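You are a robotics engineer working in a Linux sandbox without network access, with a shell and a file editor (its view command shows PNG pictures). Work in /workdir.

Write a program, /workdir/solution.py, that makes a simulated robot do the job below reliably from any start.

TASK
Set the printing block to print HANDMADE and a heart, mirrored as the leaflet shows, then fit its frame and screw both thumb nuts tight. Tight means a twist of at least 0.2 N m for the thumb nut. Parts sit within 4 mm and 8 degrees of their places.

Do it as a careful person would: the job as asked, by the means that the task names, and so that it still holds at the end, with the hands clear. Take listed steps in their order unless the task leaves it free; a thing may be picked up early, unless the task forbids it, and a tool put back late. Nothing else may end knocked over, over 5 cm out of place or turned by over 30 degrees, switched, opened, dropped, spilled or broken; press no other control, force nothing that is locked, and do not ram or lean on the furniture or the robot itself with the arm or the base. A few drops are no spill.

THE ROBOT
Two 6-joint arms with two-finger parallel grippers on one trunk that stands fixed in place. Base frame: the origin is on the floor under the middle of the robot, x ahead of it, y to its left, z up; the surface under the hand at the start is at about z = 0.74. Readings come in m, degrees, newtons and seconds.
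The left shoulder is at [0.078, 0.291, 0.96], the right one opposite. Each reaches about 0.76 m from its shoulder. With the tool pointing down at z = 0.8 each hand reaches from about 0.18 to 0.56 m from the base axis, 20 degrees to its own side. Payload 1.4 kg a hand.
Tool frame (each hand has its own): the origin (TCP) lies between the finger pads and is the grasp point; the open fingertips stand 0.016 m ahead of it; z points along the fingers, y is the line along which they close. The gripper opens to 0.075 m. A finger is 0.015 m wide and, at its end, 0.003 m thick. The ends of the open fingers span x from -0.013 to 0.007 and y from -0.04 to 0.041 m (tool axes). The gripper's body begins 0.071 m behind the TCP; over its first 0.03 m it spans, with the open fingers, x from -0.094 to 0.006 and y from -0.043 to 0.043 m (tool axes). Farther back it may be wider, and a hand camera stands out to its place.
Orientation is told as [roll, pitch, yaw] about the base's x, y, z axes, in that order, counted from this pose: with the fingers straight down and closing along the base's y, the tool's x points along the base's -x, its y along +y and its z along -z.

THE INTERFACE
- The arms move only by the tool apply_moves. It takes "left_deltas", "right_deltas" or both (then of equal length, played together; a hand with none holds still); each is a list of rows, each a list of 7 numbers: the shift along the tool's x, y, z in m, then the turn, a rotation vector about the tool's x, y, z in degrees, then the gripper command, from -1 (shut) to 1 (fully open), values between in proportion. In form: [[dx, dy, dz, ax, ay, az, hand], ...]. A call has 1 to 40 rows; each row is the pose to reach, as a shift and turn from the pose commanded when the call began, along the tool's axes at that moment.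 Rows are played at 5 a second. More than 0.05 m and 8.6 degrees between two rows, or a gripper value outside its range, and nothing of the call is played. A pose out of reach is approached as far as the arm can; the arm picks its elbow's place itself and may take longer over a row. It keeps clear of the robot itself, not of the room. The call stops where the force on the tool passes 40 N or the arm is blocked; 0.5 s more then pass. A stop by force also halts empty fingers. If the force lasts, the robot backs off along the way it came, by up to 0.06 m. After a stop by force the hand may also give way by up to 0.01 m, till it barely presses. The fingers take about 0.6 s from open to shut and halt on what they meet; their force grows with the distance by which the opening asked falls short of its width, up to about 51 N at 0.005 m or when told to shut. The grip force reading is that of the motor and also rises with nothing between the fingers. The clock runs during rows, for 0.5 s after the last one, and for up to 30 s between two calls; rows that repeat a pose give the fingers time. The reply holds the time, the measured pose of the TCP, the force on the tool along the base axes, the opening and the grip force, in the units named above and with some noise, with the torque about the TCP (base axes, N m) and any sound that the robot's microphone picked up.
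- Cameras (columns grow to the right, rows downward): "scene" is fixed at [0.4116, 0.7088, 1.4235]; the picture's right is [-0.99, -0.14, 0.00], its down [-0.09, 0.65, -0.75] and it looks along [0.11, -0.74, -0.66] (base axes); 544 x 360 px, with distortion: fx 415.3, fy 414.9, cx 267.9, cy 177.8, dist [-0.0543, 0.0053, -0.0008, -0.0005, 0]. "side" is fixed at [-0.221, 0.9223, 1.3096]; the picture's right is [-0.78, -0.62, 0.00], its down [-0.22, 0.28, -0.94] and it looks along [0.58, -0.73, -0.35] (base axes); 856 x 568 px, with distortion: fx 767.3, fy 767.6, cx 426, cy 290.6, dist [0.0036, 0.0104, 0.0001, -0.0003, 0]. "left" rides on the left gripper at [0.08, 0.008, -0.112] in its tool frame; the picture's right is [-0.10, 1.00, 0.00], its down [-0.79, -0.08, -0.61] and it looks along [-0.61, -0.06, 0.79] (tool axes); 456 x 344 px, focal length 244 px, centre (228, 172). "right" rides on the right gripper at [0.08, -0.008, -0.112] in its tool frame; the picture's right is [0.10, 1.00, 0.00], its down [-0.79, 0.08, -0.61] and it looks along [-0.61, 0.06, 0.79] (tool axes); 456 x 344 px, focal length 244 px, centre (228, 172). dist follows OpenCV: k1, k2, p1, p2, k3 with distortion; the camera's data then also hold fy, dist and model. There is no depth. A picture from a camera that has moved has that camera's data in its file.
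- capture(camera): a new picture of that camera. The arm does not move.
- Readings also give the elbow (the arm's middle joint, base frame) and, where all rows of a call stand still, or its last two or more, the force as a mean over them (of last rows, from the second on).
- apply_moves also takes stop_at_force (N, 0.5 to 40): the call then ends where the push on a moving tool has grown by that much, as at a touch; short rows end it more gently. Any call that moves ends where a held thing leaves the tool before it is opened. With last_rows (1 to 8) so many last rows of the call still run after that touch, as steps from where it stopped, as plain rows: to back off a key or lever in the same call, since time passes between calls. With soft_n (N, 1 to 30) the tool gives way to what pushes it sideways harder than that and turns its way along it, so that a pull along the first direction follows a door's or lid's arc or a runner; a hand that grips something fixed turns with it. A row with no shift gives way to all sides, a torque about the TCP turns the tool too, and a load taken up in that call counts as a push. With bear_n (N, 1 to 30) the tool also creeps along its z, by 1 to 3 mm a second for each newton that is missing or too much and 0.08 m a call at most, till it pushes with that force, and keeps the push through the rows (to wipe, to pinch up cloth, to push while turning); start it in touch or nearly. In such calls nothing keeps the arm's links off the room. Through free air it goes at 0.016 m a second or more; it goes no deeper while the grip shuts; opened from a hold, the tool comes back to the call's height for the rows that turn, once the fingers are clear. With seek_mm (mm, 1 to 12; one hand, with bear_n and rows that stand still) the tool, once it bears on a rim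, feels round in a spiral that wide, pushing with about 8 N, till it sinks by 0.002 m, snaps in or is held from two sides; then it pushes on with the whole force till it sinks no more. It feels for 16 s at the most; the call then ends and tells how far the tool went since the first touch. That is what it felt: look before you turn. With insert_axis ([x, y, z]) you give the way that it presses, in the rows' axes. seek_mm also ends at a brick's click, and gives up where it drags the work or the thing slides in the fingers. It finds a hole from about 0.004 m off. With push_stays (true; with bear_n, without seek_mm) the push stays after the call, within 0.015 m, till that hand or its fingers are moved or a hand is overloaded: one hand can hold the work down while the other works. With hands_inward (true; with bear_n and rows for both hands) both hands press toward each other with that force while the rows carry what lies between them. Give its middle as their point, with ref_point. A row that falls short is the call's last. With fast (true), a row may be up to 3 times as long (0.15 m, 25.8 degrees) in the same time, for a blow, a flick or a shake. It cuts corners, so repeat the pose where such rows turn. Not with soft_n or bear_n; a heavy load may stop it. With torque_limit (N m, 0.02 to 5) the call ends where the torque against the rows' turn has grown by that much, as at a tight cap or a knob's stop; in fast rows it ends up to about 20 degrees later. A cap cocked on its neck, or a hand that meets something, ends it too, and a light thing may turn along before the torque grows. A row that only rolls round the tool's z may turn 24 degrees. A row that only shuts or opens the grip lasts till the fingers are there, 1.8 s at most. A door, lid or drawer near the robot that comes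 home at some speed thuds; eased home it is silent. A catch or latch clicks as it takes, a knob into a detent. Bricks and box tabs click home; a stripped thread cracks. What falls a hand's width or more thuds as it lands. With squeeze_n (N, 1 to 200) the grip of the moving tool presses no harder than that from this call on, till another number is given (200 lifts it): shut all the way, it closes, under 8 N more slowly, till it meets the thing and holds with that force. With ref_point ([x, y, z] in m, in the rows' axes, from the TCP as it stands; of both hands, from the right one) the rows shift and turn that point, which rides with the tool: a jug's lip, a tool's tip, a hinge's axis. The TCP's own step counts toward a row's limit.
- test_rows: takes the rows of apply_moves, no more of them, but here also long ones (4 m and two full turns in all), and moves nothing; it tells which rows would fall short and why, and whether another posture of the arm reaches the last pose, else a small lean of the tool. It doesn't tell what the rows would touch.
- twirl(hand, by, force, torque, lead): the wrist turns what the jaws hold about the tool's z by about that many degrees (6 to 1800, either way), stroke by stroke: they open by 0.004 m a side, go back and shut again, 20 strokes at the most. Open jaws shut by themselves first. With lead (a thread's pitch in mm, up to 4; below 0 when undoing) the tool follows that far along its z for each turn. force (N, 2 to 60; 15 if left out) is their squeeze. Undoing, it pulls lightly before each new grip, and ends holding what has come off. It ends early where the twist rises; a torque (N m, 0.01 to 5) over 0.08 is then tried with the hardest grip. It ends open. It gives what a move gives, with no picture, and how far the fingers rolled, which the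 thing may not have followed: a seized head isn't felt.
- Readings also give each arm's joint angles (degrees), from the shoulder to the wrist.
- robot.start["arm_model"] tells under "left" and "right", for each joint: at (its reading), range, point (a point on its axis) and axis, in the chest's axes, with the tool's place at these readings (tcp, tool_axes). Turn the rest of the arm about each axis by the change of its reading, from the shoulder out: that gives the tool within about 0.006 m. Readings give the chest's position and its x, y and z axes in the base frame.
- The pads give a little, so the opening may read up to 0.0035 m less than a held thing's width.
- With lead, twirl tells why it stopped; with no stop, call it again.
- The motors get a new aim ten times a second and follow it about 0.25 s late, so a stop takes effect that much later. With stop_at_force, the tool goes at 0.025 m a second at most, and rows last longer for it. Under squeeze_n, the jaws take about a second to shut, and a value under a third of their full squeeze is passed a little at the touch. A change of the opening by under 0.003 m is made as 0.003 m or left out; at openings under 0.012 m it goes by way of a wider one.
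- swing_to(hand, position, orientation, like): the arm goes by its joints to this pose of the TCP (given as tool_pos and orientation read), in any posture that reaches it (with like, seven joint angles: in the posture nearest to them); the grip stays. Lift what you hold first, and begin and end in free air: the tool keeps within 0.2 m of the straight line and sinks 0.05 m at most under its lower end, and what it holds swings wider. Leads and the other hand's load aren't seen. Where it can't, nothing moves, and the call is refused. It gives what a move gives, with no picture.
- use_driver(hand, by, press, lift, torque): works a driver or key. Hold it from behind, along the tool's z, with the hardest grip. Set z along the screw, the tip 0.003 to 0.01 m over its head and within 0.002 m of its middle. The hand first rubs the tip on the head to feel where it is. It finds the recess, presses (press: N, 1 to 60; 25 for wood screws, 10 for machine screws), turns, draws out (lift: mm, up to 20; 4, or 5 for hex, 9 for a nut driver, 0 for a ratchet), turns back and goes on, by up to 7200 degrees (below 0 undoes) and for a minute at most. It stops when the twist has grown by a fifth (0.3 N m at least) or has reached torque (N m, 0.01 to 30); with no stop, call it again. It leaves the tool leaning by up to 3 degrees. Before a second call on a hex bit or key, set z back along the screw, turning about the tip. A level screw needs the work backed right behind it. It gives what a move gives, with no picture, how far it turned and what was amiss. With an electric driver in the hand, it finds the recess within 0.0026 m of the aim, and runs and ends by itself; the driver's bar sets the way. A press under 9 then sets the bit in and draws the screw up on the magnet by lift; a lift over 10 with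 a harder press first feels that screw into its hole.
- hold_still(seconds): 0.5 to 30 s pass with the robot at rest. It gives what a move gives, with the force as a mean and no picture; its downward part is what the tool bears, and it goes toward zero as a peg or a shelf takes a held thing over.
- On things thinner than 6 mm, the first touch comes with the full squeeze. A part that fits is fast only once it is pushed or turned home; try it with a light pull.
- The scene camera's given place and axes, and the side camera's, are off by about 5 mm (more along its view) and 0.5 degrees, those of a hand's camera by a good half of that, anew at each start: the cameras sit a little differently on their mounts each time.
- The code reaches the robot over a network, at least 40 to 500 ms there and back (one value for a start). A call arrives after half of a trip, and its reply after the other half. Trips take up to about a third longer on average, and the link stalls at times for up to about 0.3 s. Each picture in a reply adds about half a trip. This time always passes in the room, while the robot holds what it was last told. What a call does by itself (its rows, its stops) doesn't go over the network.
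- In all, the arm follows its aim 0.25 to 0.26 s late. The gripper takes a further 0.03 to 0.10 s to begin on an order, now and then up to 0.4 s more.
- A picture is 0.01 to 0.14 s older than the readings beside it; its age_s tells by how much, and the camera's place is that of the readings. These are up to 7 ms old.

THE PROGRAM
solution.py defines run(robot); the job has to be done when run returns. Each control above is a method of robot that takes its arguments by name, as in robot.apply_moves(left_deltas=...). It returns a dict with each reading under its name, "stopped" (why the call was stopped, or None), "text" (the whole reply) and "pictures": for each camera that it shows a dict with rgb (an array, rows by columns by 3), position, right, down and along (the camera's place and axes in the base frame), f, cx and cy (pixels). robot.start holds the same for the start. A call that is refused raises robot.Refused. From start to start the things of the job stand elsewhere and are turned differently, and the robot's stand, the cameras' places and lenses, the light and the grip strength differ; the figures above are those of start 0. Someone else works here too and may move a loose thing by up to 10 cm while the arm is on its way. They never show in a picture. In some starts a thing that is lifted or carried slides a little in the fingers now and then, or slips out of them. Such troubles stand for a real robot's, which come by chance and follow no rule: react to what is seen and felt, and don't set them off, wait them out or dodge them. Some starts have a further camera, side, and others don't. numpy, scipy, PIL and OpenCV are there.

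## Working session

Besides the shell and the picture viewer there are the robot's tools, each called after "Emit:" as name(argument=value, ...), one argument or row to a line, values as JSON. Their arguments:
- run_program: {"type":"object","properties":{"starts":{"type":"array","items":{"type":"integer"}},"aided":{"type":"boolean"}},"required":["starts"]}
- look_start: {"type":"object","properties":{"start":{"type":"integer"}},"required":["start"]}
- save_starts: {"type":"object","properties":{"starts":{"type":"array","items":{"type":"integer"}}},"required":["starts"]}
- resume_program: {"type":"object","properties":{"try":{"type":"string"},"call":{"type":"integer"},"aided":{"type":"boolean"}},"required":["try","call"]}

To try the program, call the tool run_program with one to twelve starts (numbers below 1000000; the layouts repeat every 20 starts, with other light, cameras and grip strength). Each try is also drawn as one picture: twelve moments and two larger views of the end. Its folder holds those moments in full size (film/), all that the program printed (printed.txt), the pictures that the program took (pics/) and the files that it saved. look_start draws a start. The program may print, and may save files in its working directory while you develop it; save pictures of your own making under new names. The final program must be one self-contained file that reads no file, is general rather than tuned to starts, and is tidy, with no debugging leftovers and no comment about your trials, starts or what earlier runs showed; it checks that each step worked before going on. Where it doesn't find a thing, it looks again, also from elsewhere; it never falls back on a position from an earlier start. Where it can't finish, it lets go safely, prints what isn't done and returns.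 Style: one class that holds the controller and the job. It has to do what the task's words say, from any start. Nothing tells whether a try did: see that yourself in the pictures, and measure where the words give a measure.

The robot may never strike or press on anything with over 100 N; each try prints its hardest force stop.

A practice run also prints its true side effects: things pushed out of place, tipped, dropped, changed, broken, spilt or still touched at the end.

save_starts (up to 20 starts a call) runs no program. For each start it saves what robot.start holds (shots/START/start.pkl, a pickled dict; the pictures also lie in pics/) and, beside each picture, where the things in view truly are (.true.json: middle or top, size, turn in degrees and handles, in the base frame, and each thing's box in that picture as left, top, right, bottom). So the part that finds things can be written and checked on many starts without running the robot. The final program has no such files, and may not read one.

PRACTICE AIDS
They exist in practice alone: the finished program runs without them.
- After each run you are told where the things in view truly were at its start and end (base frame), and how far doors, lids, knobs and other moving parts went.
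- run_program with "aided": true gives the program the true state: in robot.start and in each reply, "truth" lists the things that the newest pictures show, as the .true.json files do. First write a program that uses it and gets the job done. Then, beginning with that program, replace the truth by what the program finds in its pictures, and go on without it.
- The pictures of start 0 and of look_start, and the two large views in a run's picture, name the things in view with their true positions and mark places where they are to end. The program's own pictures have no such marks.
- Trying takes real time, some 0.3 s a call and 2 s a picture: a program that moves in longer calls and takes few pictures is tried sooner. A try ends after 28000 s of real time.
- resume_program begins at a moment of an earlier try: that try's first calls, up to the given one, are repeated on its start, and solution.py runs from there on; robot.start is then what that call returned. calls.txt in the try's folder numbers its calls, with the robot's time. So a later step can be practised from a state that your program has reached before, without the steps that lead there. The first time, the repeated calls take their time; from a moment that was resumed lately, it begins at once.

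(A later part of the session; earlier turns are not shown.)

```bash
cd /workdir && wc -l src/*.py && cat build.py && cat src/p0* src/p1_geom.py 2>/dev/null
```

```text
   20 src/p0_head.py
  309 src/p1_geom.py
  178 src/p2_vision.py
  149 src/p3_search.py
  204 src/p4_arms.py
  253 src/p5_look.py
  135 src/p6_plan.py
   78 src/p7_hand.py
  404 src/p8_job.py
 1730 total
"""build.py [extra files]: joins src/p*.py into solution.py (one class); extra files are appended as they are."""
import sys,glob,re
out=''; first=True
for f in sorted(glob.glob('/workdir/src/p*.py')):
    s=open(f).read()
    m=re.match(r'class \w+:\n',s)
    if m:
        s=s[m.end():]
        if first: s='class PrintingBlockSetter:\n    """Holds the map of the kit, the two arms and the job."""\n\n'+s; first=False
    out+=s
for f in sys.argv[1:]: out+='\n\n'+open(f).read()
open('/workdir/solution.py','w').write(out.rstrip()+'\n')
"""Sets the printing block: nine type blocks, the locking frame and two thumb nuts.

An edge model of the kit is fitted to every picture, so each grip and each insertion is aimed
from what is seen, and the arms' own errors are learned on the way. Poses are 4x4 matrices.
The world frame is the base frame raised to the top of the project board.
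"""
from collections import Counter
from functools import lru_cache, partial
from itertools import combinations, product

import cv2
import numpy as np
from scipy.linalg import block_diag
from scipy.ndimage import gaussian_filter1d
from scipy.spatial import ConvexHull
from scipy.spatial.transform import Rotation

MM = 0.001
DEG = np.pi / 180
GAMMA = 2.2

# Materials and how they look beside the board: log brightness, log(red / green), log(green / blue).
TABLE, BOARD, WALNUT, BEECH, PAD, METAL, BRASS, STEEL, FINGER, HOLE, CRADLE, NAVY, RED = range(13)
LOOKS = np.array([[0.55, 0.10, -0.09], [0.0, 0.0, 0.0], [-0.55, 0.45, 0.14], [-0.2, 0.32, 0.32], [0.5, 0.13, -0.02],
                  [0.55, 0.10, -0.09], [-0.15, 0.31, 0.68], [0.25, 0.12, -0.08], [-0.65, 0.11, -0.08],
                  [-1.3, 0.15, 0.1], [-0.85, 0.0, 0.0], [-0.8, 0.05, -0.45], [-0.2, 1.3, -0.1]])
LOOK_WIDTHS = np.array([0.4, 0.06, 0.08])
MAIN_MATERIAL = {"board": BOARD, "holder": WALNUT, "frame": METAL, "block": BEECH, "nut": BRASS}
CRADLE_TOP, SLOT_FLOOR, HOLDER_TOP, FRAME_TOP, STUD_TOP, PAD_TOP = np.array([12, 12, 24, 30, 39, 46]) * MM
STUDS = np.array([[0, 110, 0], [0, -110, 0]]) * MM
ALSO_SHOWS = {BOARD: [CRADLE], CRADLE: [BOARD], PAD: [TABLE, NAVY, RED], METAL: [PAD], TABLE: [PAD, FINGER]}

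# The raised type as seen from above with its top up: strokes in mm, to the right and up.
GLYPHS = {"H": [[(-4.1, -7), (-4.1, 7)], [(4.1, -7), (4.1, 7)], [(-4, 0), (4, 0)]],
          "A": [[(-4.8, -7), (0, 6.7), (4.8, -7)], [(-3, -2.4), (3, -2.4)]],
          "N": [[(-4, 6.7), (-4, -6.7), (4, 6.7), (4, -6.7)]],
          "D": [[(4, 6.2), (0, 6.2), (-3.3, 4), (-4.4, 0), (-3.3, -4), (0, -6.2), (4, -6.2), (4, 6.2)]],
          "M": [[(-5, -7), (-5, 6.7), (0, -2), (5, 6.7), (5, -7)]],
          "E": [[(-4.4, 6.2), (3.7, 6.2), (3.7, -6.2), (-4.4, -6.2)], [(3.7, 0), (-3, 0)]],
          "K": [[(4, 7), (4, -7)], [(-4, 6.3), (2, 0.5), (-4, -6.5)]],
          "L": [[(4, 7), (4, -6.2), (-4.4, -6.2)]],
          "T": [[(-5.3, 6.2), (5.3, 6.2)], [(0, 6.2), (0, -7)]],
          "heart": [[(0, -5.2), (-5.2, 1.6), (-4.6, 4), (-2.6, 4.7), (0, 3.6), (2.6, 4.7), (4.6, 4), (5.2, 1.6), (0, -5.2)]]}
SAME_UPSIDE_DOWN = "H", "N"

G = dict(hx=29.85, hy=128, hz=24, sx=12.6, sy=73, sz=11.8, ty=110, tr=3, tz=39,
         fx=12, fy=7.75, fz=12, f0=0.6, mx=8.9, my=7.75, mz=31.7, px=8.6, py=7.55, pz=33.8,
         ax=21.85, ay=126, az=5.6, wx=9.8, wy=73.6, orr=3.6, nr=12.35, nz=11.8, n0=4, nh=3.4,
         bx=148.8, by=319.2, bz=8)


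def shift(x=0.0, y=0.0, z=0.0):
    pose = np.eye(4)
    pose[:3, 3] = x, y, z
    return pose


def turn(x=0.0, y=0.0, z=0.0):
    pose = np.eye(4)
    pose[:3, :3] = cv2.Rodrigues(np.array([x, y, z], float))[0]
    return pose


def inverse(pose):
    result = np.eye(4)
    result[:3, :3] = pose[:3, :3].T
    result[:3, 3] = -pose[:3, :3].T @ pose[:3, 3]
    return result


def moved(pose, step):
    """The pose shifted, and turned about its own origin, by six numbers in the parent's axes."""
    result = turn(*step[3:]) @ pose
    result[:3, 3] = pose[:3, 3] + step[:3]
    return result


def step_to(pose, goal):
    """The six numbers that move one pose to another."""
    return np.r_[goal[:3, 3] - pose[:3, 3], Rotation.from_matrix(goal[:3, :3] @ pose[:3, :3].T).as_rotvec()]


def apply(pose, points):
    return np.asarray(points) @ pose[:3, :3].T + pose[:3, 3]


def raised(pose, height):
    return shift(0, 0, height) @ pose


def tilt_of(pose):
    return np.arccos(np.clip(pose[..., 2, 2], -1, 1))


def eased(count):
    """So many shares of a way, up to 1, that begin and end gently."""
    shares = np.linspace(0, 1, count + 1)[1:]
    return shares * shares * (3 - 2 * shares)


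def yaw_of(pose):
    return np.arctan2(pose[1, 0] - pose[0, 1], pose[0, 0] + pose[1, 1])


def wrap(angle):
    return (angle + np.pi) % (2 * np.pi) - np.pi


def spread(x, y, z, roll, pitch, yaw):
    """A covariance from spreads in mm and degrees."""
    return np.diag(np.square([x * MM, y * MM, z * MM, roll * DEG, pitch * DEG, yaw * DEG]) + 1e-12)


def grid(*axes):
    return np.stack(np.meshgrid(*axes), -1).reshape(-1, len(axes))


DOWN = turn(0, np.pi, 0)
BOARD_HEIGHT, BOARD_THICKNESS, FULL_OPENING = 0.748, 0.008, 0.075
LEAST_BEND = 19 * DEG
FRICTION = np.array([0.06, 0.32, 0.12, 0.45, 0.55, 0.5]) * DEG
BACKLASH = np.array([0.125, 0.065, 0, 0, 0.025, 0.03]) * DEG
HAND_WEIGHT_AT = np.array([-0.04, 0, -0.11, 1])

# An arm's errors: joint offsets, joint flex per N m, its base, its camera's mount, and play that changes as it moves.
OFFSETS, FLEX, BASE, MOUNT, PLAY = (slice(k, k + 6) for k in range(0, 30, 6))
ERROR_SPREADS = np.r_[np.array([1, 1.5, 1.5, 2.5, 2, 2]) * DEG, np.array([0.1, 0.3, 0.5, 1.5, 2, 1]) * DEG,
                      [8 * MM] * 3, [0.5 * DEG] * 3, [1 * MM] * 3, [0.3 * DEG] * 3, [0.9 * MM] * 3, [0.25 * DEG] * 3]
FADING = np.array([15, 15, 25, 30, 30, 60]) * DEG


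class Trouble(Exception):
    """A step did not go as planned."""


class Record:
    """A bundle of named values."""

    def __init__(self, **values):
        self.__dict__.update(values)


def box(x0, x1, y0, y1, z0, z1):
    return grid([x0, x1], [y0, y1], [z0, z1]).astype(float)


def ring(x, y, radius, z, count=16):
    angles = np.arange(count) * 2 * np.pi / count
    return np.c_[x + radius * np.cos(angles), y + radius * np.sin(angles), np.full(count, z)]


def drum(x, y, radius, z0, z1):
    return np.vstack([ring(x, y, radius, z0), ring(x, y, radius, z1)])


def corners(half_x, half_y, z):
    return np.array([[-half_x, -half_y, z], [half_x, -half_y, z], [half_x, half_y, z], [-half_x, half_y, z]], float)


def loop(points):
    return list(zip(points, np.roll(points, -1, axis=0)))


def oblong(half_x, half_y, z):
    return loop(corners(half_x, half_y, z))


def circle(x, y, radius, z, count=16):
    return loop(ring(x, y, radius / np.cos(np.pi / count), z, count))


def posts(half_x, half_y, z0, z1):
    return list(zip(corners(half_x, half_y, z0), corners(half_x, half_y, z1)))


def walls(outer_x, outer_y, inner_x, inner_y, z0, z1):
    return [box(-outer_x, -inner_x, -outer_y, outer_y, z0, z1), box(inner_x, outer_x, -outer_y, outer_y, z0, z1),
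            box(-outer_x, outer_x, -outer_y, -inner_y, z0, z1), box(-outer_x, outer_x, inner_y, outer_y, z0, z1)]


def make_shape(solids, edges=(), piece=8.0):
    """A rigid shape from convex solids (corners in mm, material) and the edges that show on it."""
    parts, faces = [], {}
    for points, material in solids:
        planes = np.unique(ConvexHull(points * MM).equations.round(7), axis=0)
        flat = len(planes) == 6 and material not in (PAD, FINGER)
        keys = [(material, *plane.round(5)) if flat else material for plane in planes]
        parts.append(Record(planes=planes, material=material, corners=points * MM,
                            faces=np.array([faces.setdefault(key, len(faces)) for key in keys])))
    pieces = []
    for start, end in edges:
        cuts = np.linspace(start, end, max(1, round(np.linalg.norm(end - start) / piece)) + 1)
        pieces += zip(cuts[:-1], cuts[1:])
    points = np.vstack([part.corners for part in parts])
    low, high = points.min(0), points.max(0)
    return Record(parts=parts, pieces=np.array(pieces).reshape(-1, 2, 3) * MM, corners=points,
                  middle=(low + high) / 2, radius=np.linalg.norm(high - low) / 2)


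def make_shapes(g):
    g = Record(**g)
    shapes = {}
    shapes["board"] = make_shape([(box(-g.bx, g.bx, -g.by, g.by, -0.01, 0), BOARD)], oblong(g.bx, g.by, 0), 20)
    shapes["cradle"] = make_shape([(box(-32, 32, y - 5, y + 5, 0, 11.9), CRADLE) for y in (-70, 70)])
    shapes["holder"] = make_shape(
        [(b, WALNUT) for b in walls(g.hx, g.hy, g.sx, g.sy, 0, g.hz) + [box(-g.hx, g.hx, -g.hy, g.hy, 0, g.sz)]]
        + [(drum(0, y, g.tr, g.hz, g.tz), STEEL) for y in (-g.ty, g.ty)],
        oblong(g.hx, g.hy, g.hz) + oblong(g.hx, g.hy, 0) + posts(g.hx, g.hy, 0, g.hz)
        + oblong(g.sx, g.sy, g.hz) + oblong(g.sx, g.sy, g.sz), 8.3)
    shapes["block"] = make_shape(
        [(box(-g.fx, g.fx, -g.fy, g.fy, g.f0, g.fz), BEECH), (box(-10, 10, -6, 6, 0, g.f0), BEECH), (box(-g.mx, g.mx, -g.my, g.my, g.fz, g.mz), BEECH),
         (box(-g.px, g.px, -g.py, g.py, g.mz, g.pz), PAD), (box(-7, 7, -5.5, 5.5, g.pz, 36), PAD)],
        oblong(g.fx, g.fy, g.f0) + oblong(g.fx, g.fy, g.fz) + posts(g.fx, g.fy, g.f0, g.fz)
        + posts(g.mx, g.my, g.fz, g.mz) + oblong(g.px, g.py, g.mz) + oblong(g.px, g.py, g.pz), 5.7)
    shapes["type"] = Record(**{**vars(shapes["block"]), "pieces": np.zeros((0, 2, 3))})
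    shapes["frame"] = make_shape(
        [(b, METAL) for b in walls(g.ax, g.ay, g.wx, g.wy, 0, g.az)]
        + [(drum(0, y, g.orr, g.az - 1, g.az + 0.01), HOLE) for y in (-g.ty, g.ty)],
        oblong(g.ax, g.ay, g.az) + oblong(g.ax, g.ay, 0) + oblong(g.wx, g.wy, g.az)
        + circle(0, g.ty, g.orr, g.az, 8) + circle(0, -g.ty, g.orr, g.az, 8), 8.3)
    shapes["nut"] = make_shape(
        [(drum(0, 0, g.nr, g.n0, g.nz), BRASS), (drum(0, 0, 7, 0, g.n0), BRASS), (drum(0, 0, g.nh, -0.01, g.nz + 0.01), HOLE)],
        circle(0, 0, g.nr, g.nz) + circle(0, 0, g.nr, g.n0))
    return shapes


SHAPES = make_shapes(G)

# A finger in slices along the tool's z (mm): z, front x, back x, thickness at the front and at the back.
FINGER_SLICES = np.array([[16, 4, 1, 2, 2], [13, 6, -2, 2.3, 2], [10, 6, -6, 2.6, 2], [5, 6, -10, 3.3, 2],
                          [0, 6, -13, 4.0, 2], [-12, 6, -24.5, 6.2, 3], [-23.5, 6, -35, 9.6, 5],
                          [-52.6, 6, -62, 21.7, 16], [-72, 6, -80, 25, 22]])


@lru_cache(maxsize=None)
def hand_shape(opening_mm, outlined=False):
    """The fingers at this opening, the palm and the camera, in the tool frame."""
    solids = [(box(-94, 8, -64, 64, -110, -60), FINGER), (box(83, 105, -18, 18, -135, -112), FINGER), (box(-85, 0, -45, 45, -220, -110), FINGER)]
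    edges = []
    for side in (-1, 1):
        slices = [(np.array([[front, 0, z], [front, thick, z], [back, thin, z], [back, 0, z]]) + [0, opening_mm / 2, 0]) * [1, side, 1]
                  for z, front, back, thick, thin in FINGER_SLICES]
        solids += [(np.vstack(pair), FINGER) for pair in zip(slices[:-1], slices[1:])]
        edges += [(a[k], b[k]) for a, b in zip(slices[1:6], slices[2:7]) for k in (1, 3)]
    return make_shape(solids, edges if outlined else (), 4.0)


@lru_cache(maxsize=None)
def glyph_image(letter):
    """The letter's ink over the pad, at 2 pixels a mm."""
    image = np.zeros((128, 112), np.float32)
    strokes = [np.round(np.array(stroke) * [8, -8] + [55.5, 63.5]).astype(np.int32) for stroke in GLYPHS[letter]]
    cv2.polylines(image, strokes, False, 1.0, 18)
    if letter == "heart":
        cv2.fillPoly(image, strokes, 1.0)
    return cv2.GaussianBlur(cv2.resize(image, (28, 32), interpolation=cv2.INTER_AREA), (0, 0), 1.0)



@lru_cache(maxsize=None)
def skin(shape):
    """Points all over a shape, for telling how near it comes to others."""
    points = []
    for part in shape.parts:
        for start, end in combinations(part.corners, 2):
            points.append(np.linspace(start, end, int(np.linalg.norm(end - start) / (6 * MM)) + 2))
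    points = np.vstack([shape.corners] + points)
    return points[np.unique((points / (3 * MM)).round(), axis=0, return_index=True)[1]]


def hand_pose(point, heading, lean, tilt=0.0, tool_point=(0, 0, 0)):
    """The tool's pose with its tool_point at this point (mm). Its heading, its lean about the line
    along which the fingers close, and its tilt about the y axis are in degrees."""
    return (shift(*np.multiply(point, MM)) @ turn(0, -tilt * DEG, 0) @ turn(0, 0, heading * DEG) @ DOWN
            @ turn(0, lean * DEG, 0) @ shift(*np.multiply(tool_point, -MM)))


def finger_margin(grip):
    """How far the fingers stay from the side of a block that faces the row set before it."""
    points = apply(grip, skin(hand_shape(18)))
    return points[points[:, 2] < 35 * MM, 1].min() + 7.8 * MM


def above_floor(grip, opening_mm, gap):
    """The grip, raised until the hand stays this far above the plane on which the part stands."""
    return raised(grip, max(0, gap - apply(grip, hand_shape(opening_mm).corners)[:, 2].min()))


def make_grips():
    """For each kind of part the ways to hold it. Those with a finite fitting cost for an arm serve to put it in its place."""
    grips = {"block": [], "frame": [], "nut": []}

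    def add(kind, pose, width, cost, fitting):
        grips[kind].append(Record(pose=pose, width=width * MM, cost=cost, fitting=np.broadcast_to(fitting, 2)))

    for heading, lean, back in product((0, 90, 180, -90), range(-130, 111, 15), (0, 6)):
        add("block", hand_pose((0, 0, 28), heading, lean, 0, (-1.5, 0, 5 + back)), 18 if heading % 180 else 15.6, 0.1 + back / 20, np.inf)
    for heading, lean in (-90, -40), (-90, -25), (90, -25), (90, -10):
        pose = hand_pose((0, 0, 16.8), heading, lean, 0, FINGERTIP)
        add("block", shift(0, 3.3 * MM - finger_margin(pose)) @ pose, 18, 0.0, 0.3 * (heading > 0))
    for heading, lean, tilt, depth, aside in product((90, -90), (-40, -25, -5, 15), range(-16, 17, 2), (0, 2, 3.5, 5, 7), (0, 25)):
        low = abs(22 * np.sin(abs(tilt) * DEG) - 2.8) + depth
        point = np.array([0, -aside * np.sign(heading), 2.8]) + low * np.array([np.sin(tilt * DEG), 0, -np.cos(tilt * DEG)])
        pose = hand_pose(point, heading, lean, tilt, FINGERTIP)
        if depth or abs(tilt) < 3:
            add("frame", pose if depth else above_floor(pose, 58, 0.6 * MM), 44, abs(tilt) / 15 + (7 - depth) / 5 + aside / 20,
                np.where((heading == np.array([-90, 90])) & (lean < -20), (lean + 40) / 50, np.inf))
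    for heading, lean in product(range(0, 360, 30), range(-135, 136, 15)):
        pose = hand_pose((0, 0, 6), heading, lean, 0, (0, 0, 11.5))
        add("nut", above_floor(pose, 25, 1.5 * MM) if abs(lean) < 35 else pose, 24.5, 0.0, 0.0 if lean in (0, -15, -30) else np.inf)
    return grips


FINGERTIP, WEDGE = (2.5, 0, 16), np.array([0.37, 0, 0.93])
FINGER_ROOM, HOVER, TRAVEL_HEIGHT = 7 * MM, 35 * MM, 70 * MM
APPROACHES = {"block": shift(0, 9 * MM, 22 * MM) @ turn(0, -15 * DEG, 0)}
GRIPS = make_grips()
SQUEEZE = {"block": 30, "frame": 45, "nut": 20}
SLIDES = {"block": spread(4, 0.5, 4, 1, 8, 1), "frame": spread(3, 0.5, 3, 0.5, 3, 0.5), "nut": spread(2.5, 0.5, 1.5, 0.5, 0.5, 0)}
UPRIGHT = (np.eye(4),)
RESTS = {"block": UPRIGHT + (turn(90 * DEG, 0, 0), turn(0, 98 * DEG, 0)), "nut": UPRIGHT + (turn(90 * DEG, 0, 0),),
         "frame": UPRIGHT, "holder": UPRIGHT}

# The type from the robot's right to its left, tops away from the robot, and the places in the holder.
TYPE = "H", "A", "N", "D", "M", "A", "D", "E", "heart"
BLOCK_WIDTH, NUT_WIDTH = 15.6 * MM, 24.5 * MM
SURELY_TIGHT, WELL_TIGHT = 0.28, 0.36
PLACES = [shift(0, (k - 4) * 16 * MM, SLOT_FLOOR) for k in range(len(TYPE))]
```

```bash
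cd /workdir && cat src/p4_arms.py src/p5_look.py
```

```text
class Arms:
    # ------------------------------------------------------------------ the arms and their errors

    @staticmethod
    def world_pose(axes, position):
        pose = shift(*(np.asarray(position) - [0, 0, BOARD_HEIGHT]))
        pose[:3, :3] = Rotation.from_matrix(axes).as_matrix()
        return pose

    def camera_pose(self, picture):
        return self.world_pose(np.c_[picture["right"], picture["down"], picture["along"]], picture["position"])

    def tool_pose(self, reply, name):
        axes = Rotation.from_euler("xyz", reply[name + "_orientation"], degrees=True).as_matrix()
        return self.world_pose(axes @ DOWN[:3, :3], reply[name + "_tool_pos"])

    def make_arm(self, name):
        """The arm as a chain of six joints, whose angles are counted from the stretched, upright pose."""
        start = self.robot.start
        model = start["arm_model"][name]
        used = np.any(model["axis"], axis=1)
        chest = np.asarray(start["chest position"])
        points, axes = np.array(model["point"])[used] + chest - [0, 0, BOARD_HEIGHT], np.array(model["axis"])[used]
        tool = self.world_pose(np.array(model["tool_axes"]).T, np.array(model["tcp"]) + chest)
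        wrist = points[5] + axes[5] * ((points[4] - points[5]) @ axes[5])
        radial = np.cross(axes[1], [0, 0, 1])
        radial *= np.sign(radial @ (wrist - points[0]))
        across = np.cross([0, 0, 1], radial)
        signs = np.sign(np.sum(axes * [[0, 0, 1], across, across, across, radial, -tool[:3, 2]], axis=1))
        axes = axes * signs[:, None]
        flat = (points - points[0]) @ (1j * radial + [0, 0, 1])
        drop = ((wrist - points[0]) @ (1j * radial + [0, 0, 1]) - flat[3]) / np.exp(1j * np.arctan2(-axes[4, 2], axes[4] @ radial))
        arm = Record(name=name, side=1 if name == "left" else -1, held=None, calibrated=False, parked=False)
        arm.links = np.array([points[0], [flat[1].imag, 0, flat[1].real], [0, 0, abs(flat[2] - flat[1])],
                              [0, 0, abs(flat[3] - flat[2])], [drop.imag, 0, drop.real], [0, 0, 0]])
        arm.flange = DOWN @ shift(*-apply(inverse(tool), wrist))
        ranges = (np.array(model["range"])[used] - np.array(model["at"])[used, None]) * DEG * signs[:, None]
        arm.limits = np.sort(ranges, axis=1) + self.solve(arm, tool)[:, None]
        arm.limits[2, 0] = max(arm.limits[2, 0], LEAST_BEND)
        read = self.tool_pose(start, name)
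        arm.mount = inverse(read) @ self.camera_pose(start["pictures"][name])
        arm.errors, arm.error_covariance = np.zeros(len(ERROR_SPREADS)), np.diag(ERROR_SPREADS ** 2)
        arm.joints = arm.aim = arm.command = arm.seen_at = self.solve(arm, read)
        arm.drag, arm.opening, arm.grip = np.zeros(6), start[name + "_opening"], FULL_OPENING
        arm.park = hand_pose((280, 400 * arm.side, 160), 0, 0)
        arm.hand = self.make_body("hand", read, shape=hand_shape(round(arm.opening / MM)))
        return arm

    @staticmethod
    def forward(arm, joints):
        """The tool's pose for these joint angles, and each joint's axis and place."""
        pose, axes, points = np.broadcast_to(np.eye(4), joints.shape[:-1] + (4, 4)), [], []
        for link, axis, angle in zip(arm.links, (2, 1, 1, 1, 0, 2), np.moveaxis(joints, -1, 0)):
            step, a, b = np.array(np.broadcast_to(shift(*link), pose.shape)), (axis + 1) % 3, (axis + 2) % 3
            step[..., a, a] = step[..., b, b] = np.cos(angle)
            step[..., a, b], step[..., b, a] = -np.sin(angle), np.sin(angle)
            pose = pose @ step
            axes.append(pose[..., :3, axis])
            points.append(pose[..., :3, 3])
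        return pose @ arm.flange, np.stack(axes, -2), np.stack(points, -2)

    @staticmethod
    def solve(arm, poses):
        """The joint angles for these tool poses; the elbow's bend comes out negative beyond the arm's reach."""
        poses = poses @ inverse(arm.flange)
        wrist, up, ahead = poses[..., :3, 3] - arm.links[0], poses[..., :3, 2], poses[..., :3, 0]
        azimuth = np.arctan2(wrist[..., 1], wrist[..., 0])
        cos, sin = np.cos(azimuth), np.sin(azimuth)
        pitch = np.arctan2(up[..., 0] * cos + up[..., 1] * sin, up[..., 2])
        tilt = np.arcsin(np.clip(up[..., 0] * sin - up[..., 1] * cos, -1, 1))
        hinge = np.stack([cos * np.cos(pitch), sin * np.cos(pitch), -np.sin(pitch)], -1)
        roll = np.arctan2(np.sum(np.cross(hinge, ahead) * up, -1), np.sum(hinge * ahead, -1))
        flat = arm.links @ [1j, 0, 1]
        span = wrist[..., 2] + 1j * np.hypot(wrist[..., 0], wrist[..., 1]) - flat[1] - flat[4] * np.exp(1j * pitch)
        upper, fore = flat[2].real, flat[3].real
        cosine = (np.abs(span) ** 2 - upper ** 2 - fore ** 2) / (2 * upper * fore)
        bend = np.arccos(np.clip(cosine, -1, 1)) - np.maximum(cosine - 1, 0)
        shoulder = np.angle(span / (upper + fore * np.exp(1j * bend)))
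        return np.stack([azimuth, shoulder, bend, pitch - shoulder - bend, tilt, roll], -1)

    @staticmethod
    def room(arm, joints):
        """How far these joint angles stay from the nearest limit."""
        return np.minimum(joints - arm.limits[:, 0], arm.limits[:, 1] - joints).min(-1)

    def joint_errors(self, arm, joints):
        """By how much the joints truly differ from their readings, and the weight's torque that bends them."""
        pose, axes, points = self.forward(arm, joints)
        levers = (pose @ HAND_WEIGHT_AT)[..., None, :3] - points
        torques = np.sum(axes * np.cross(levers, [0, 0, -10.0]), -1)
        return arm.errors[OFFSETS] + arm.errors[FLEX] * torques, torques

    def end_errors(self, arm, joints):
        """The error at the arm's base, and at its tool; what was last seen of the latter fades with the distance."""
        nearness = np.exp(-np.linalg.norm((joints - arm.seen_at) / FADING, axis=-1).min())
        return moved(np.eye(4), arm.errors[BASE]), moved(np.eye(4), arm.errors[MOUNT] + nearness * arm.errors[PLAY]), nearness

    def true_pose(self, arm, joints):
        base, tool, _ = self.end_errors(arm, joints)
        return base @ self.forward(arm, joints + self.joint_errors(arm, joints)[0])[0] @ tool

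    def joints_for(self, arm, poses):
        """The joint readings at which the tool truly has these poses."""
        joints = arm.aim
        for _ in range(2):
            base, tool, _ = self.end_errors(arm, joints)
            joints = self.solve(arm, inverse(base) @ poses @ inverse(tool))
            joints = joints - self.joint_errors(arm, joints)[0]
        return joints

    def predict_hand(self, arm):
        """Sets the hand's pose and covariance from the readings. Returns how the pose shifts with the errors."""
        keep = np.ones(len(arm.errors))
        keep[PLAY] = self.end_errors(arm, arm.joints)[2]
        arm.errors, arm.seen_at = arm.errors * keep, arm.joints
        keep[PLAY] *= 0.8
        arm.error_covariance = arm.error_covariance * np.outer(keep, keep) + np.diag((1 - keep ** 2 + 1e-4) * ERROR_SPREADS ** 2)
        pose = arm.hand.pose = self.true_pose(arm, arm.joints)
        offsets, torques = self.joint_errors(arm, arm.joints)
        _, axes, points = self.forward(arm, arm.joints + offsets)
        by_joint = np.c_[np.cross(axes, pose[:3, 3] - points), axes].T
        by_base, by_tool = np.eye(6), block_diag(pose[:3, :3], pose[:3, :3])
        by_base[:3, 3:] = np.cross(np.eye(3), pose[:3, 3]).T
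        slopes = np.c_[by_joint, by_joint * torques, by_base, by_tool, by_tool]
        arm.hand.covariance = slopes @ arm.error_covariance @ slopes.T
        return slopes

    @staticmethod
    def learn_errors(arm, slopes, step, before, after):
        """Updates the arm's errors from the step by which a picture moved the hand's pose."""
        gain = arm.error_covariance @ slopes.T @ np.linalg.inv(before)
        arm.errors = arm.errors + gain @ step
        arm.error_covariance = arm.error_covariance - gain @ (before - after) @ gain.T

    # ------------------------------------------------------------------ moving

    def take_readings(self, reply):
        self.reply = reply
        for arm in self.arms:
            arm.joints = self.solve(arm, self.tool_pose(reply, arm.name)) - BACKLASH * arm.drag
            arm.opening = reply[arm.name + "_opening"]
            arm.hand.pose, arm.hand.shape = self.true_pose(arm, arm.joints), hand_shape(max(0, round(arm.opening / MM)))

    def send(self, arm, steps, **options):
        """One call of rows. Raises Trouble if it is cut short or the held part is gone."""
        rows = [[*map(float, step[:3]), *map(float, step[3:] / DEG), float(2 * arm.grip / FULL_OPENING - 1)] for step in steps]
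        self.take_readings(self.robot.apply_moves(**{arm.name + "_deltas": rows}, **options))
        fell_short = "out of reach" in self.reply["text"]
        if self.reply["stopped"] or fell_short:
            arm.command = arm.aim = arm.joints
        if arm.held and arm.opening < arm.held.width - 5 * MM:
            self.lose(self.detach(arm))
            raise Trouble(f"the {arm.name} hand lost its part")
        if self.reply["stopped"] and "torque_limit" not in options:
            raise Trouble(f"the {arm.name} arm stopped: {self.reply['stopped']}")
        if fell_short:
            raise Trouble(f"the {arm.name} arm fell short of a pose")

    def play(self, arm, path, free=True, **options):
        """Plays a list of joint angles, leading each joint by its friction and backlash.
        In free air, the miss at the end corrects later moves."""
        path = list(path) + [path[-1]]
        for first in range(0, len(path), 40):
            origin, commands = self.forward(arm, arm.command)[0], []
            for joints in path[first:first + 40]:
                arm.drag = np.clip(arm.drag + (joints - arm.aim) / (0.05 * DEG), -1, 1)
                arm.aim, arm.command = joints, joints + (FRICTION + BACKLASH) * arm.drag
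                commands.append(arm.command)
            self.send(arm, [step_to(np.eye(4), inverse(origin) @ pose) for pose in self.forward(arm, np.array(commands))[0]], **options)
            if self.reply["stopped"]:
                break
        if free:
            arm.command = arm.command + 0.5 * (arm.joints - arm.aim)

    def glide(self, arm, *goals, pace=20 * MM, free=True, **options):
        """Moves straight through these true poses."""
        path, start = [], self.true_pose(arm, arm.aim)
        for goal in goals:
            step = step_to(start, goal)
            count = int(1.5 * max(np.linalg.norm(step[:3]) / pace, np.linalg.norm(step[3:]) / (250 * DEG * pace))) + 1
            path += [self.joints_for(arm, moved(start, share * step)) for share in eased(count)]
            start = goal
        if self.room(arm, np.array(path)).min() < min(DEG, self.room(arm, arm.aim) - 0.5 * DEG):
            raise Trouble("a pose is out of reach")
        self.play(arm, path, free, **options)

    def settle(self, arm, goal, tolerance=1.3 * MM):
        """Glides to a pose in free air, and again while the readings say that it was missed."""
        for _ in range(4):
            self.glide(arm, goal, pace=12 * MM)
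            if np.linalg.norm(step_to(arm.hand.pose, goal)[:3]) < tolerance:
                return

    def rise(self, arm, height):
        """Lifts the hand straight up, or by the shoulder where that is out of reach."""
        goal = raised(self.true_pose(arm, arm.aim), height)
        if self.room(arm, self.joints_for(arm, goal)) > 2 * DEG:
            return self.glide(arm, goal, pace=12 * MM)
        return self.play(arm, [arm.aim - [0, share * height / 0.5, 0, 0, 0, 0] for share in eased(int(height / (8 * MM)) + 2)])

    def set_opening(self, arm, opening, squeeze=200):
        arm.grip = min(opening, FULL_OPENING)
        self.send(arm, np.zeros((2, 6)), squeeze_n=squeeze)

class Look:
    # ------------------------------------------------------------------ looking

    def scene(self):
        return [body for body in self.bodies if not any(link.lost for link in self.chain(body))] + [arm.hand for arm in self.arms]

    def of_kind(self, kind, lost=False):
        return [body for body in self.bodies if body.kind == kind and body.lost == lost]

    def in_view(self, view, body):
        local = apply(self.in_camera(view, body), body.shape.corners)
        pixels = self.project(view, local[local[:, 2] > 0.02])
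        return len(pixels) > 0 and np.all(pixels.max(0) > 0) and np.all(pixels.min(0) < view.size)

    def capture(self, name):
        return self.robot.capture(camera=name)["pictures"][name]

    def look(self, arm, search=False):
        """Takes a picture with this hand's camera and brings the hand, its errors and all things in view up to date."""
        picture = self.capture(arm.name)
        slopes = self.predict_hand(arm)
        view = self.make_view(picture, arm.hand, arm.mount)
        if not arm.calibrated and arm.opening > FULL_OPENING - MM:
            self.calibrate_mount(arm, view)
        predicted, before = arm.hand.pose, arm.hand.covariance
        if self.register(view, 0.6) or self.register_anew(view):
            self.learn_errors(arm, slopes, step_to(predicted, arm.hand.pose), before, arm.hand.covariance)
            self.check_bodies(view)
            for kind in RESTS:
                if self.of_kind(kind, lost=True) or search and kind in ("block", "nut"):
                    self.add_strays(view, kind)
            self.read_letters(view)
        return view

    def calibrate_mount(self, arm, view):
        """Finds where the camera truly sits, from the outline of the open fingers."""
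        fingers = self.make_body("fingers", np.eye(4), spread(3, 3, 3, 0, 0, 0), arm.hand, hand_shape(round(FULL_OPENING / MM), True))
        edges, _ = self.fit(view, [fingers], [fingers], (10, 6, 4, 3, 2))
        if edges.good.sum() > 0.4 * len(fingers.shape.pieces):
            arm.mount = view.mount = inverse(fingers.pose) @ arm.mount
            arm.calibrated = True

    def in_doubt(self, view):
        """Whether the camera's pose is too unsure for a narrow search."""
        sway = np.sqrt(np.diag(view.carrier.covariance))
        return view.f * (sway[3:].max() + sway[:3].max() / np.linalg.norm(self.in_camera(view, self.board)[:3, 3])) > 5

    def register(self, view, share):
        """Fits the camera and the things in view, with a wide search if the narrow one fails.
        Returns whether this share of the edges agrees, from about where the camera should be."""
        bodies = [body for body in self.scene() if body.kind == "hand" or self.in_view(view, body)]
        free = [view.carrier] + [body for body in bodies if body.kind != "hand" and body.covariance is not None]
        saved, in_doubt = [(body.pose, body.covariance) for body in free], self.in_doubt(view)
        for wide in (True,) if in_doubt else (False, True):
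            for body, (pose, covariance) in zip(free, saved):
                body.pose, body.covariance = pose, covariance + self.unrest(body) * (25 if wide else 1)
            if wide and view.carrier.kind == "hand":
                self.align_roughly(view, bodies, 8 * DEG if in_doubt else 3 * DEG)
            view.edges, covariances = self.fit(view, bodies, free, (12, 8, 5, 3, 2) if wide else (5, 3, 2))
            around = np.array([not self.rides_on(body, view.carrier) for body in bodies])[view.edges.owner]
            step = step_to(saved[0][0], view.carrier.pose)
            view.fitted = (view.edges.good[around].sum() >= max(15, share * around.sum())
                           and step @ np.linalg.solve(view.carrier.covariance, step) < 60)
            if view.fitted:
                break
        for body, (pose, covariance), new in zip(free, saved, covariances):
            body.pose, body.covariance = (body.pose, new) if view.fitted else (pose, covariance)
        for body in self.bodies:
            self.grade(body, view.edges, np.array([other is body for other in bodies])[view.edges.owner])
        return view.fitted

    @staticmethod
    def grade(body, edges, mine):
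        """Notes how many edge pieces of a body show and what share of them agrees; no one direction outweighs the others."""
        counts = np.bincount(edges.axis[mine], minlength=3)
        weights = (np.minimum(counts, 6) / np.maximum(counts, 1))[edges.axis[mine]]
        body.shown, body.agreement = len(weights), weights @ edges.good[mine] / max(1, weights.sum())

    def register_anew(self, view):
        """Registers a picture in which the holder or the frame may lie elsewhere than the map has it."""
        saved = {body: dict(vars(body)) for body in (self.holder, self.frame)}
        for body in saved:
            if body.parent is None and not body.lost and self.in_view(view, body) and not self.in_doubt(view):
                body.shown, body.agreement = 0, 0.0
                self.follow(view, body)
        if not self.register(view, 0.4):
            for body, values in saved.items():
                vars(body).update(values)
        return view.fitted

    @staticmethod
    def unrest(body):
        """How much a thing may shift unnoticed between two pictures."""
        if body.kind in ("hand", "camera"):
            return spread(0.2, 0.2, 0.2, 0.05, 0.05, 0.05)
        if body.parent is not None and body.parent.kind == "hand":
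            return spread(0.15, 0.05, 0.15, 0.2, 0.4, 0.1)
        if body.parent is not None and body.kind == "nut":
            return spread(0, 0, 0.6, 0, 0, 0)
        return spread(0.2, 0.2, 0, 0, 0, 0.1 if body.shape.radius > 0.05 else 0.5 * (body.kind == "block"))

    def fit_alone(self, view, body, covariance, radii, others):
        """Fits one body while the camera and the others stay."""
        body.covariance = covariance
        edges, (body.covariance,) = self.fit(view, [body] + others, [body], radii, 1)
        self.grade(body, edges, edges.owner == 0)

    def refit(self, view, body, covariance):
        """Searches within this covariance for the pose in which a body's colours explain the picture best,
        and fits its edges from there."""
        riders = [other for other in self.scene() if other is not body and self.rides_on(other, body)]
        others = [other for other in self.scene() if not self.rides_on(other, body) and (other.kind == "hand" or self.in_view(view, other))]
        outline = self.project(view, apply(self.in_camera(view, body), body.shape.corners))
        low, high = np.clip([outline.min(0) - 20, outline.max(0) + 20], 0, view.size - 1)
        pixels = grid(*[np.arange(int(a), int(b) + 1, max(1, int(np.sqrt(np.prod(high - low)) / 70))) for a, b in zip(low, high)])
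        scores = self.colour_scores(view, self.scene())[pixels[:, 1], pixels[:, 0]]
        _, _, behind, distance = self.cast(view, others, pixels.astype(float))
        scores = scores - scores[np.arange(len(pixels)), behind, None]
        start, centre = body.pose, shift(*body.shape.middle)
        axes = np.linalg.cholesky(covariance).T

        def merit(state):
            body.pose = moved(start @ centre, state @ axes) @ inverse(centre)
            _, _, material, depth = self.cast(view, [body] + riders, pixels.astype(float))
            return scores[depth < distance, material[depth < distance]].sum()

        state = np.zeros(6)
        first = best = merit(state)
        scale = 0.015 * max(first, 0.3 * np.count_nonzero(self.cast(view, [body], pixels.astype(float))[0] == 0))
        ways = [way for way in np.eye(6) if np.linalg.norm(way @ axes * np.repeat([1, body.shape.radius], 3)) > 1.5 * MM]
        ways += [(a + sign * b) * 0.7 for a, b in combinations(ways, 2) for sign in (1, -1)]
        for sizes in (-2, -1, 1, 2), (-1, -0.5, 0.5, 1), (-0.5, -0.25, 0.25, 0.5), (-0.2, 0.2):
            for way in ways:
                for trial in [state + size * way for size in sizes]:
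                    if (value := merit(trial) - scale * trial @ trial) > best:
                        best, state = value, trial
        merit(state * (best > first + 2 * scale))
        self.fit_alone(view, body, covariance, (3, 2, 2), riders + others)

    def check_bodies(self, view):
        """Follows the parts that have slid in the fingers and the things that have shifted on the board."""
        for body in self.scene():
            if any(arm.held is body for arm in self.arms):
                before = dict(vars(body))
                if body.shown and (body.kind == "nut" or body.agreement < 0.7 or body.parent is not view.carrier):
                    self.refit(view, body, SLIDES[body.kind])
                if (body.kind == "block" and body.agreement < before["agreement"] + 0.2
                        or body.kind == "frame" and np.abs(apply(body.pose, STUDS) - apply(before["pose"], STUDS)).max() < 2 * MM):
                    vars(body).update(before)
            elif body.kind in RESTS and body.shown >= 4 and body.agreement < 0.6 and (body.parent is None or body.kind == "nut"):
                self.follow(view, body)

    def follow(self, view, body):
        """Searches for a thing near its place in the map, and marks it as lost if it should show but doesn't."""
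        before = dict(vars(body))
        self.refit(view, body, self.unrest(body) * (25 if body.parent else 900 if body.shape.radius > 0.05 else 400))
        if body.agreement < max(0.55, before["agreement"] + 0.15) or body.shown < max(4, 0.6 * before["shown"]):
            vars(body).update(before)
        if body.agreement < 0.5:
            merit, share = self.coverage(view, self.scene(), body)
            if merit < 0 and share > (0.1 if body.shape.radius > 0.05 else 0.3):
                self.lose(body)

    def lose(self, body):
        """Keeps a thing in the map only as a hint of where to search."""
        body.lost = True

    def find_kit(self):
        """Starts the map with the board, the holder and the frame as the fixed camera shows them."""
        for retries in 2, 1, 0:
            picture = self.robot.start["pictures"]["scene"] if retries == 2 else self.capture("scene")
            self.scene_camera = self.make_body("camera", self.camera_pose(picture), spread(2, 2, 2, 0.2, 0.2, 0.2))
            view = self.make_view(picture, self.scene_camera, np.eye(4))
            self.board, self.bodies = self.make_body("board", shift(0.5, 0, 0)), []
            self.colour_scores(view, [self.board] + self.scene())
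            if all(self.add_large_body(view, kind) for kind in ("board", "holder", "frame")):
                _, self.holder, self.frame = self.bodies
                self.register(view, 0.4)
                self.bodies.append(self.make_body("cradle", shift(0, 0, -CRADLE_TOP) @ self.frame.pose))
                return
            for arm in self.arms:
                self.park(arm)
        raise Trouble("the board, the holder or the frame is not in sight")

    def add_large_body(self, view, kind):
        """Enters the best match for the one thing of this kind. Returns whether there is one."""
        found = [self.locate(view, self.scene(), kind, pixel, UPRIGHT, [CRADLE_TOP if kind == "frame" else 0.0])
                 for pixel in self.stray_blobs(view, self.scene(), kind)[:3]]
        pose, merit = max(found, key=lambda pair: pair[1], default=(None, 0.0))
        if merit > 0.35:
            pose = pose @ turn(0, 0, np.pi * (pose[0, 0] < 0))
            self.bodies.append(self.make_body(kind, pose, spread(20, 40, 0, 0, 0, 3) if kind == "board" else spread(5, 5, 0, 0, 0, 2)))
            self.board = self.bodies[0]
        return merit > 0.35

    def floor_at(self, points):
        """The height of the board, or beside it of the table, under these points."""
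        beside = np.any(np.abs(apply(inverse(self.board.pose), points)[..., :2]) > self.board.shape.corners.max(0)[:2] + 3 * MM, axis=-1)
        return -BOARD_THICKNESS * beside

    def likely_heights(self, view, kind, pixel):
        """The heights on which a thing of this kind may lie that shows at this pixel."""
        heights = [self.floor_at(self.ground_point(view, pixel, SHAPES[kind].middle[2]))]
        x, y, _ = np.abs(apply(inverse(self.holder.pose), self.ground_point(view, pixel, 35 * MM)))
        if kind != "holder" and x < 45 * MM and y < 140 * MM:
            heights += {"block": [SLOT_FLOOR, HOLDER_TOP], "frame": [HOLDER_TOP, STUD_TOP, PAD_TOP], "nut": [FRAME_TOP, STUD_TOP - 3 * MM]}[kind]
        return heights + [CRADLE_TOP] * (kind == "frame")

    def add_strays(self, view, kind):
        """Enters the things of this kind that the picture shows and the map lacks."""
        large = kind in ("holder", "frame")
        for pixel in self.stray_blobs(view, self.scene(), kind)[:12]:
            lost = self.of_kind(kind, lost=True)
            if self.cast(view, [b for b in self.scene() if b.kind == kind], pixel[None])[0][0] >= 0 or large and not lost:
                continue
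            pose, merit = self.locate(view, self.scene(), kind, pixel, RESTS[kind] if lost else UPRIGHT, self.likely_heights(view, kind, pixel))
            if merit < 0.25:
                continue
            body = self.make_body(kind, pose @ turn(0, 0, np.pi * (large and pose[0, 0] < 0)))
            self.fit_alone(view, body, spread(3, 3, 0, 0, 0, 10 * (kind != "nut")), (4, 3, 2), self.scene())
            if lost and body.agreement < 0.5 and kind != "holder":
                self.refit(view, body, spread(4, 4, 8, 3, 8, 3) if large else spread(4, 4, 4, 15, 15, 10))
            merit, share = self.coverage(view, self.scene(), body)
            if merit > 0.3 and share > (0.4 if large else 0.6 if lost else 0.8) and body.agreement > 0.4:
                self.enter(body, lost)

    def enter(self, body, lost):
        """Puts a found thing in the map, as the nearest of the lost ones if there are any."""
        offsets = apply(inverse(self.holder.pose), body.pose[:3, 3]) - STUDS
        if body.kind == "nut" and np.linalg.norm(offsets[:, :2], axis=1).min() < 5 * MM:
            body.pose, body.parent = shift(0, np.sign(offsets[:, 1].mean()) * STUDS[0, 1], max(offsets[0, 2], FRAME_TOP)), self.holder
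        body.covariance = 50 * self.unrest(body) + (0 if body.parent else body.covariance)
        if lost:
            old = min(lost, key=lambda other: np.linalg.norm((self.place_of(other) - self.place_of(body))[:3, 3]))
            vars(old).update(vars(body), letter=old.letter)
        else:
            self.bodies.append(body)

    def read_letters(self, view):
        """Names the loose blocks, and measures by their letters where the blocks in the slot stand."""
        for block in self.of_kind("block"):
            if block.parent is self.holder:
                merit, _, upside_down, offset = (self.match_letters(view, block, [block.letter], 5) or [(None, None, False, None)])[0]
                block.shown, block.agreement = 0 if merit is None else 10, 0.0
                if block.shown and merit > 0.6 and not upside_down and abs(offset[0]) < 2.2 * MM:
                    block.pose, block.agreement = shift(0, offset[1]) @ block.pose, merit
            elif block.shown and block.agreement > 0.4 and block.parent is None:
                merits = self.match_letters(view, block, GLYPHS, 1.5)
                if merits and merits[0][0] > 0.55 and merits[0][0] - merits[1][0] > max(0.08, block.sureness):
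                    (_, block.letter, upside_down, _), block.sureness = merits[0], merits[0][0] - merits[1][0]
                    if upside_down or block.letter in SAME_UPSIDE_DOWN and block.pose[0, 0] < -0.1:
                        block.pose = block.pose @ turn(0, 0, np.pi)
```

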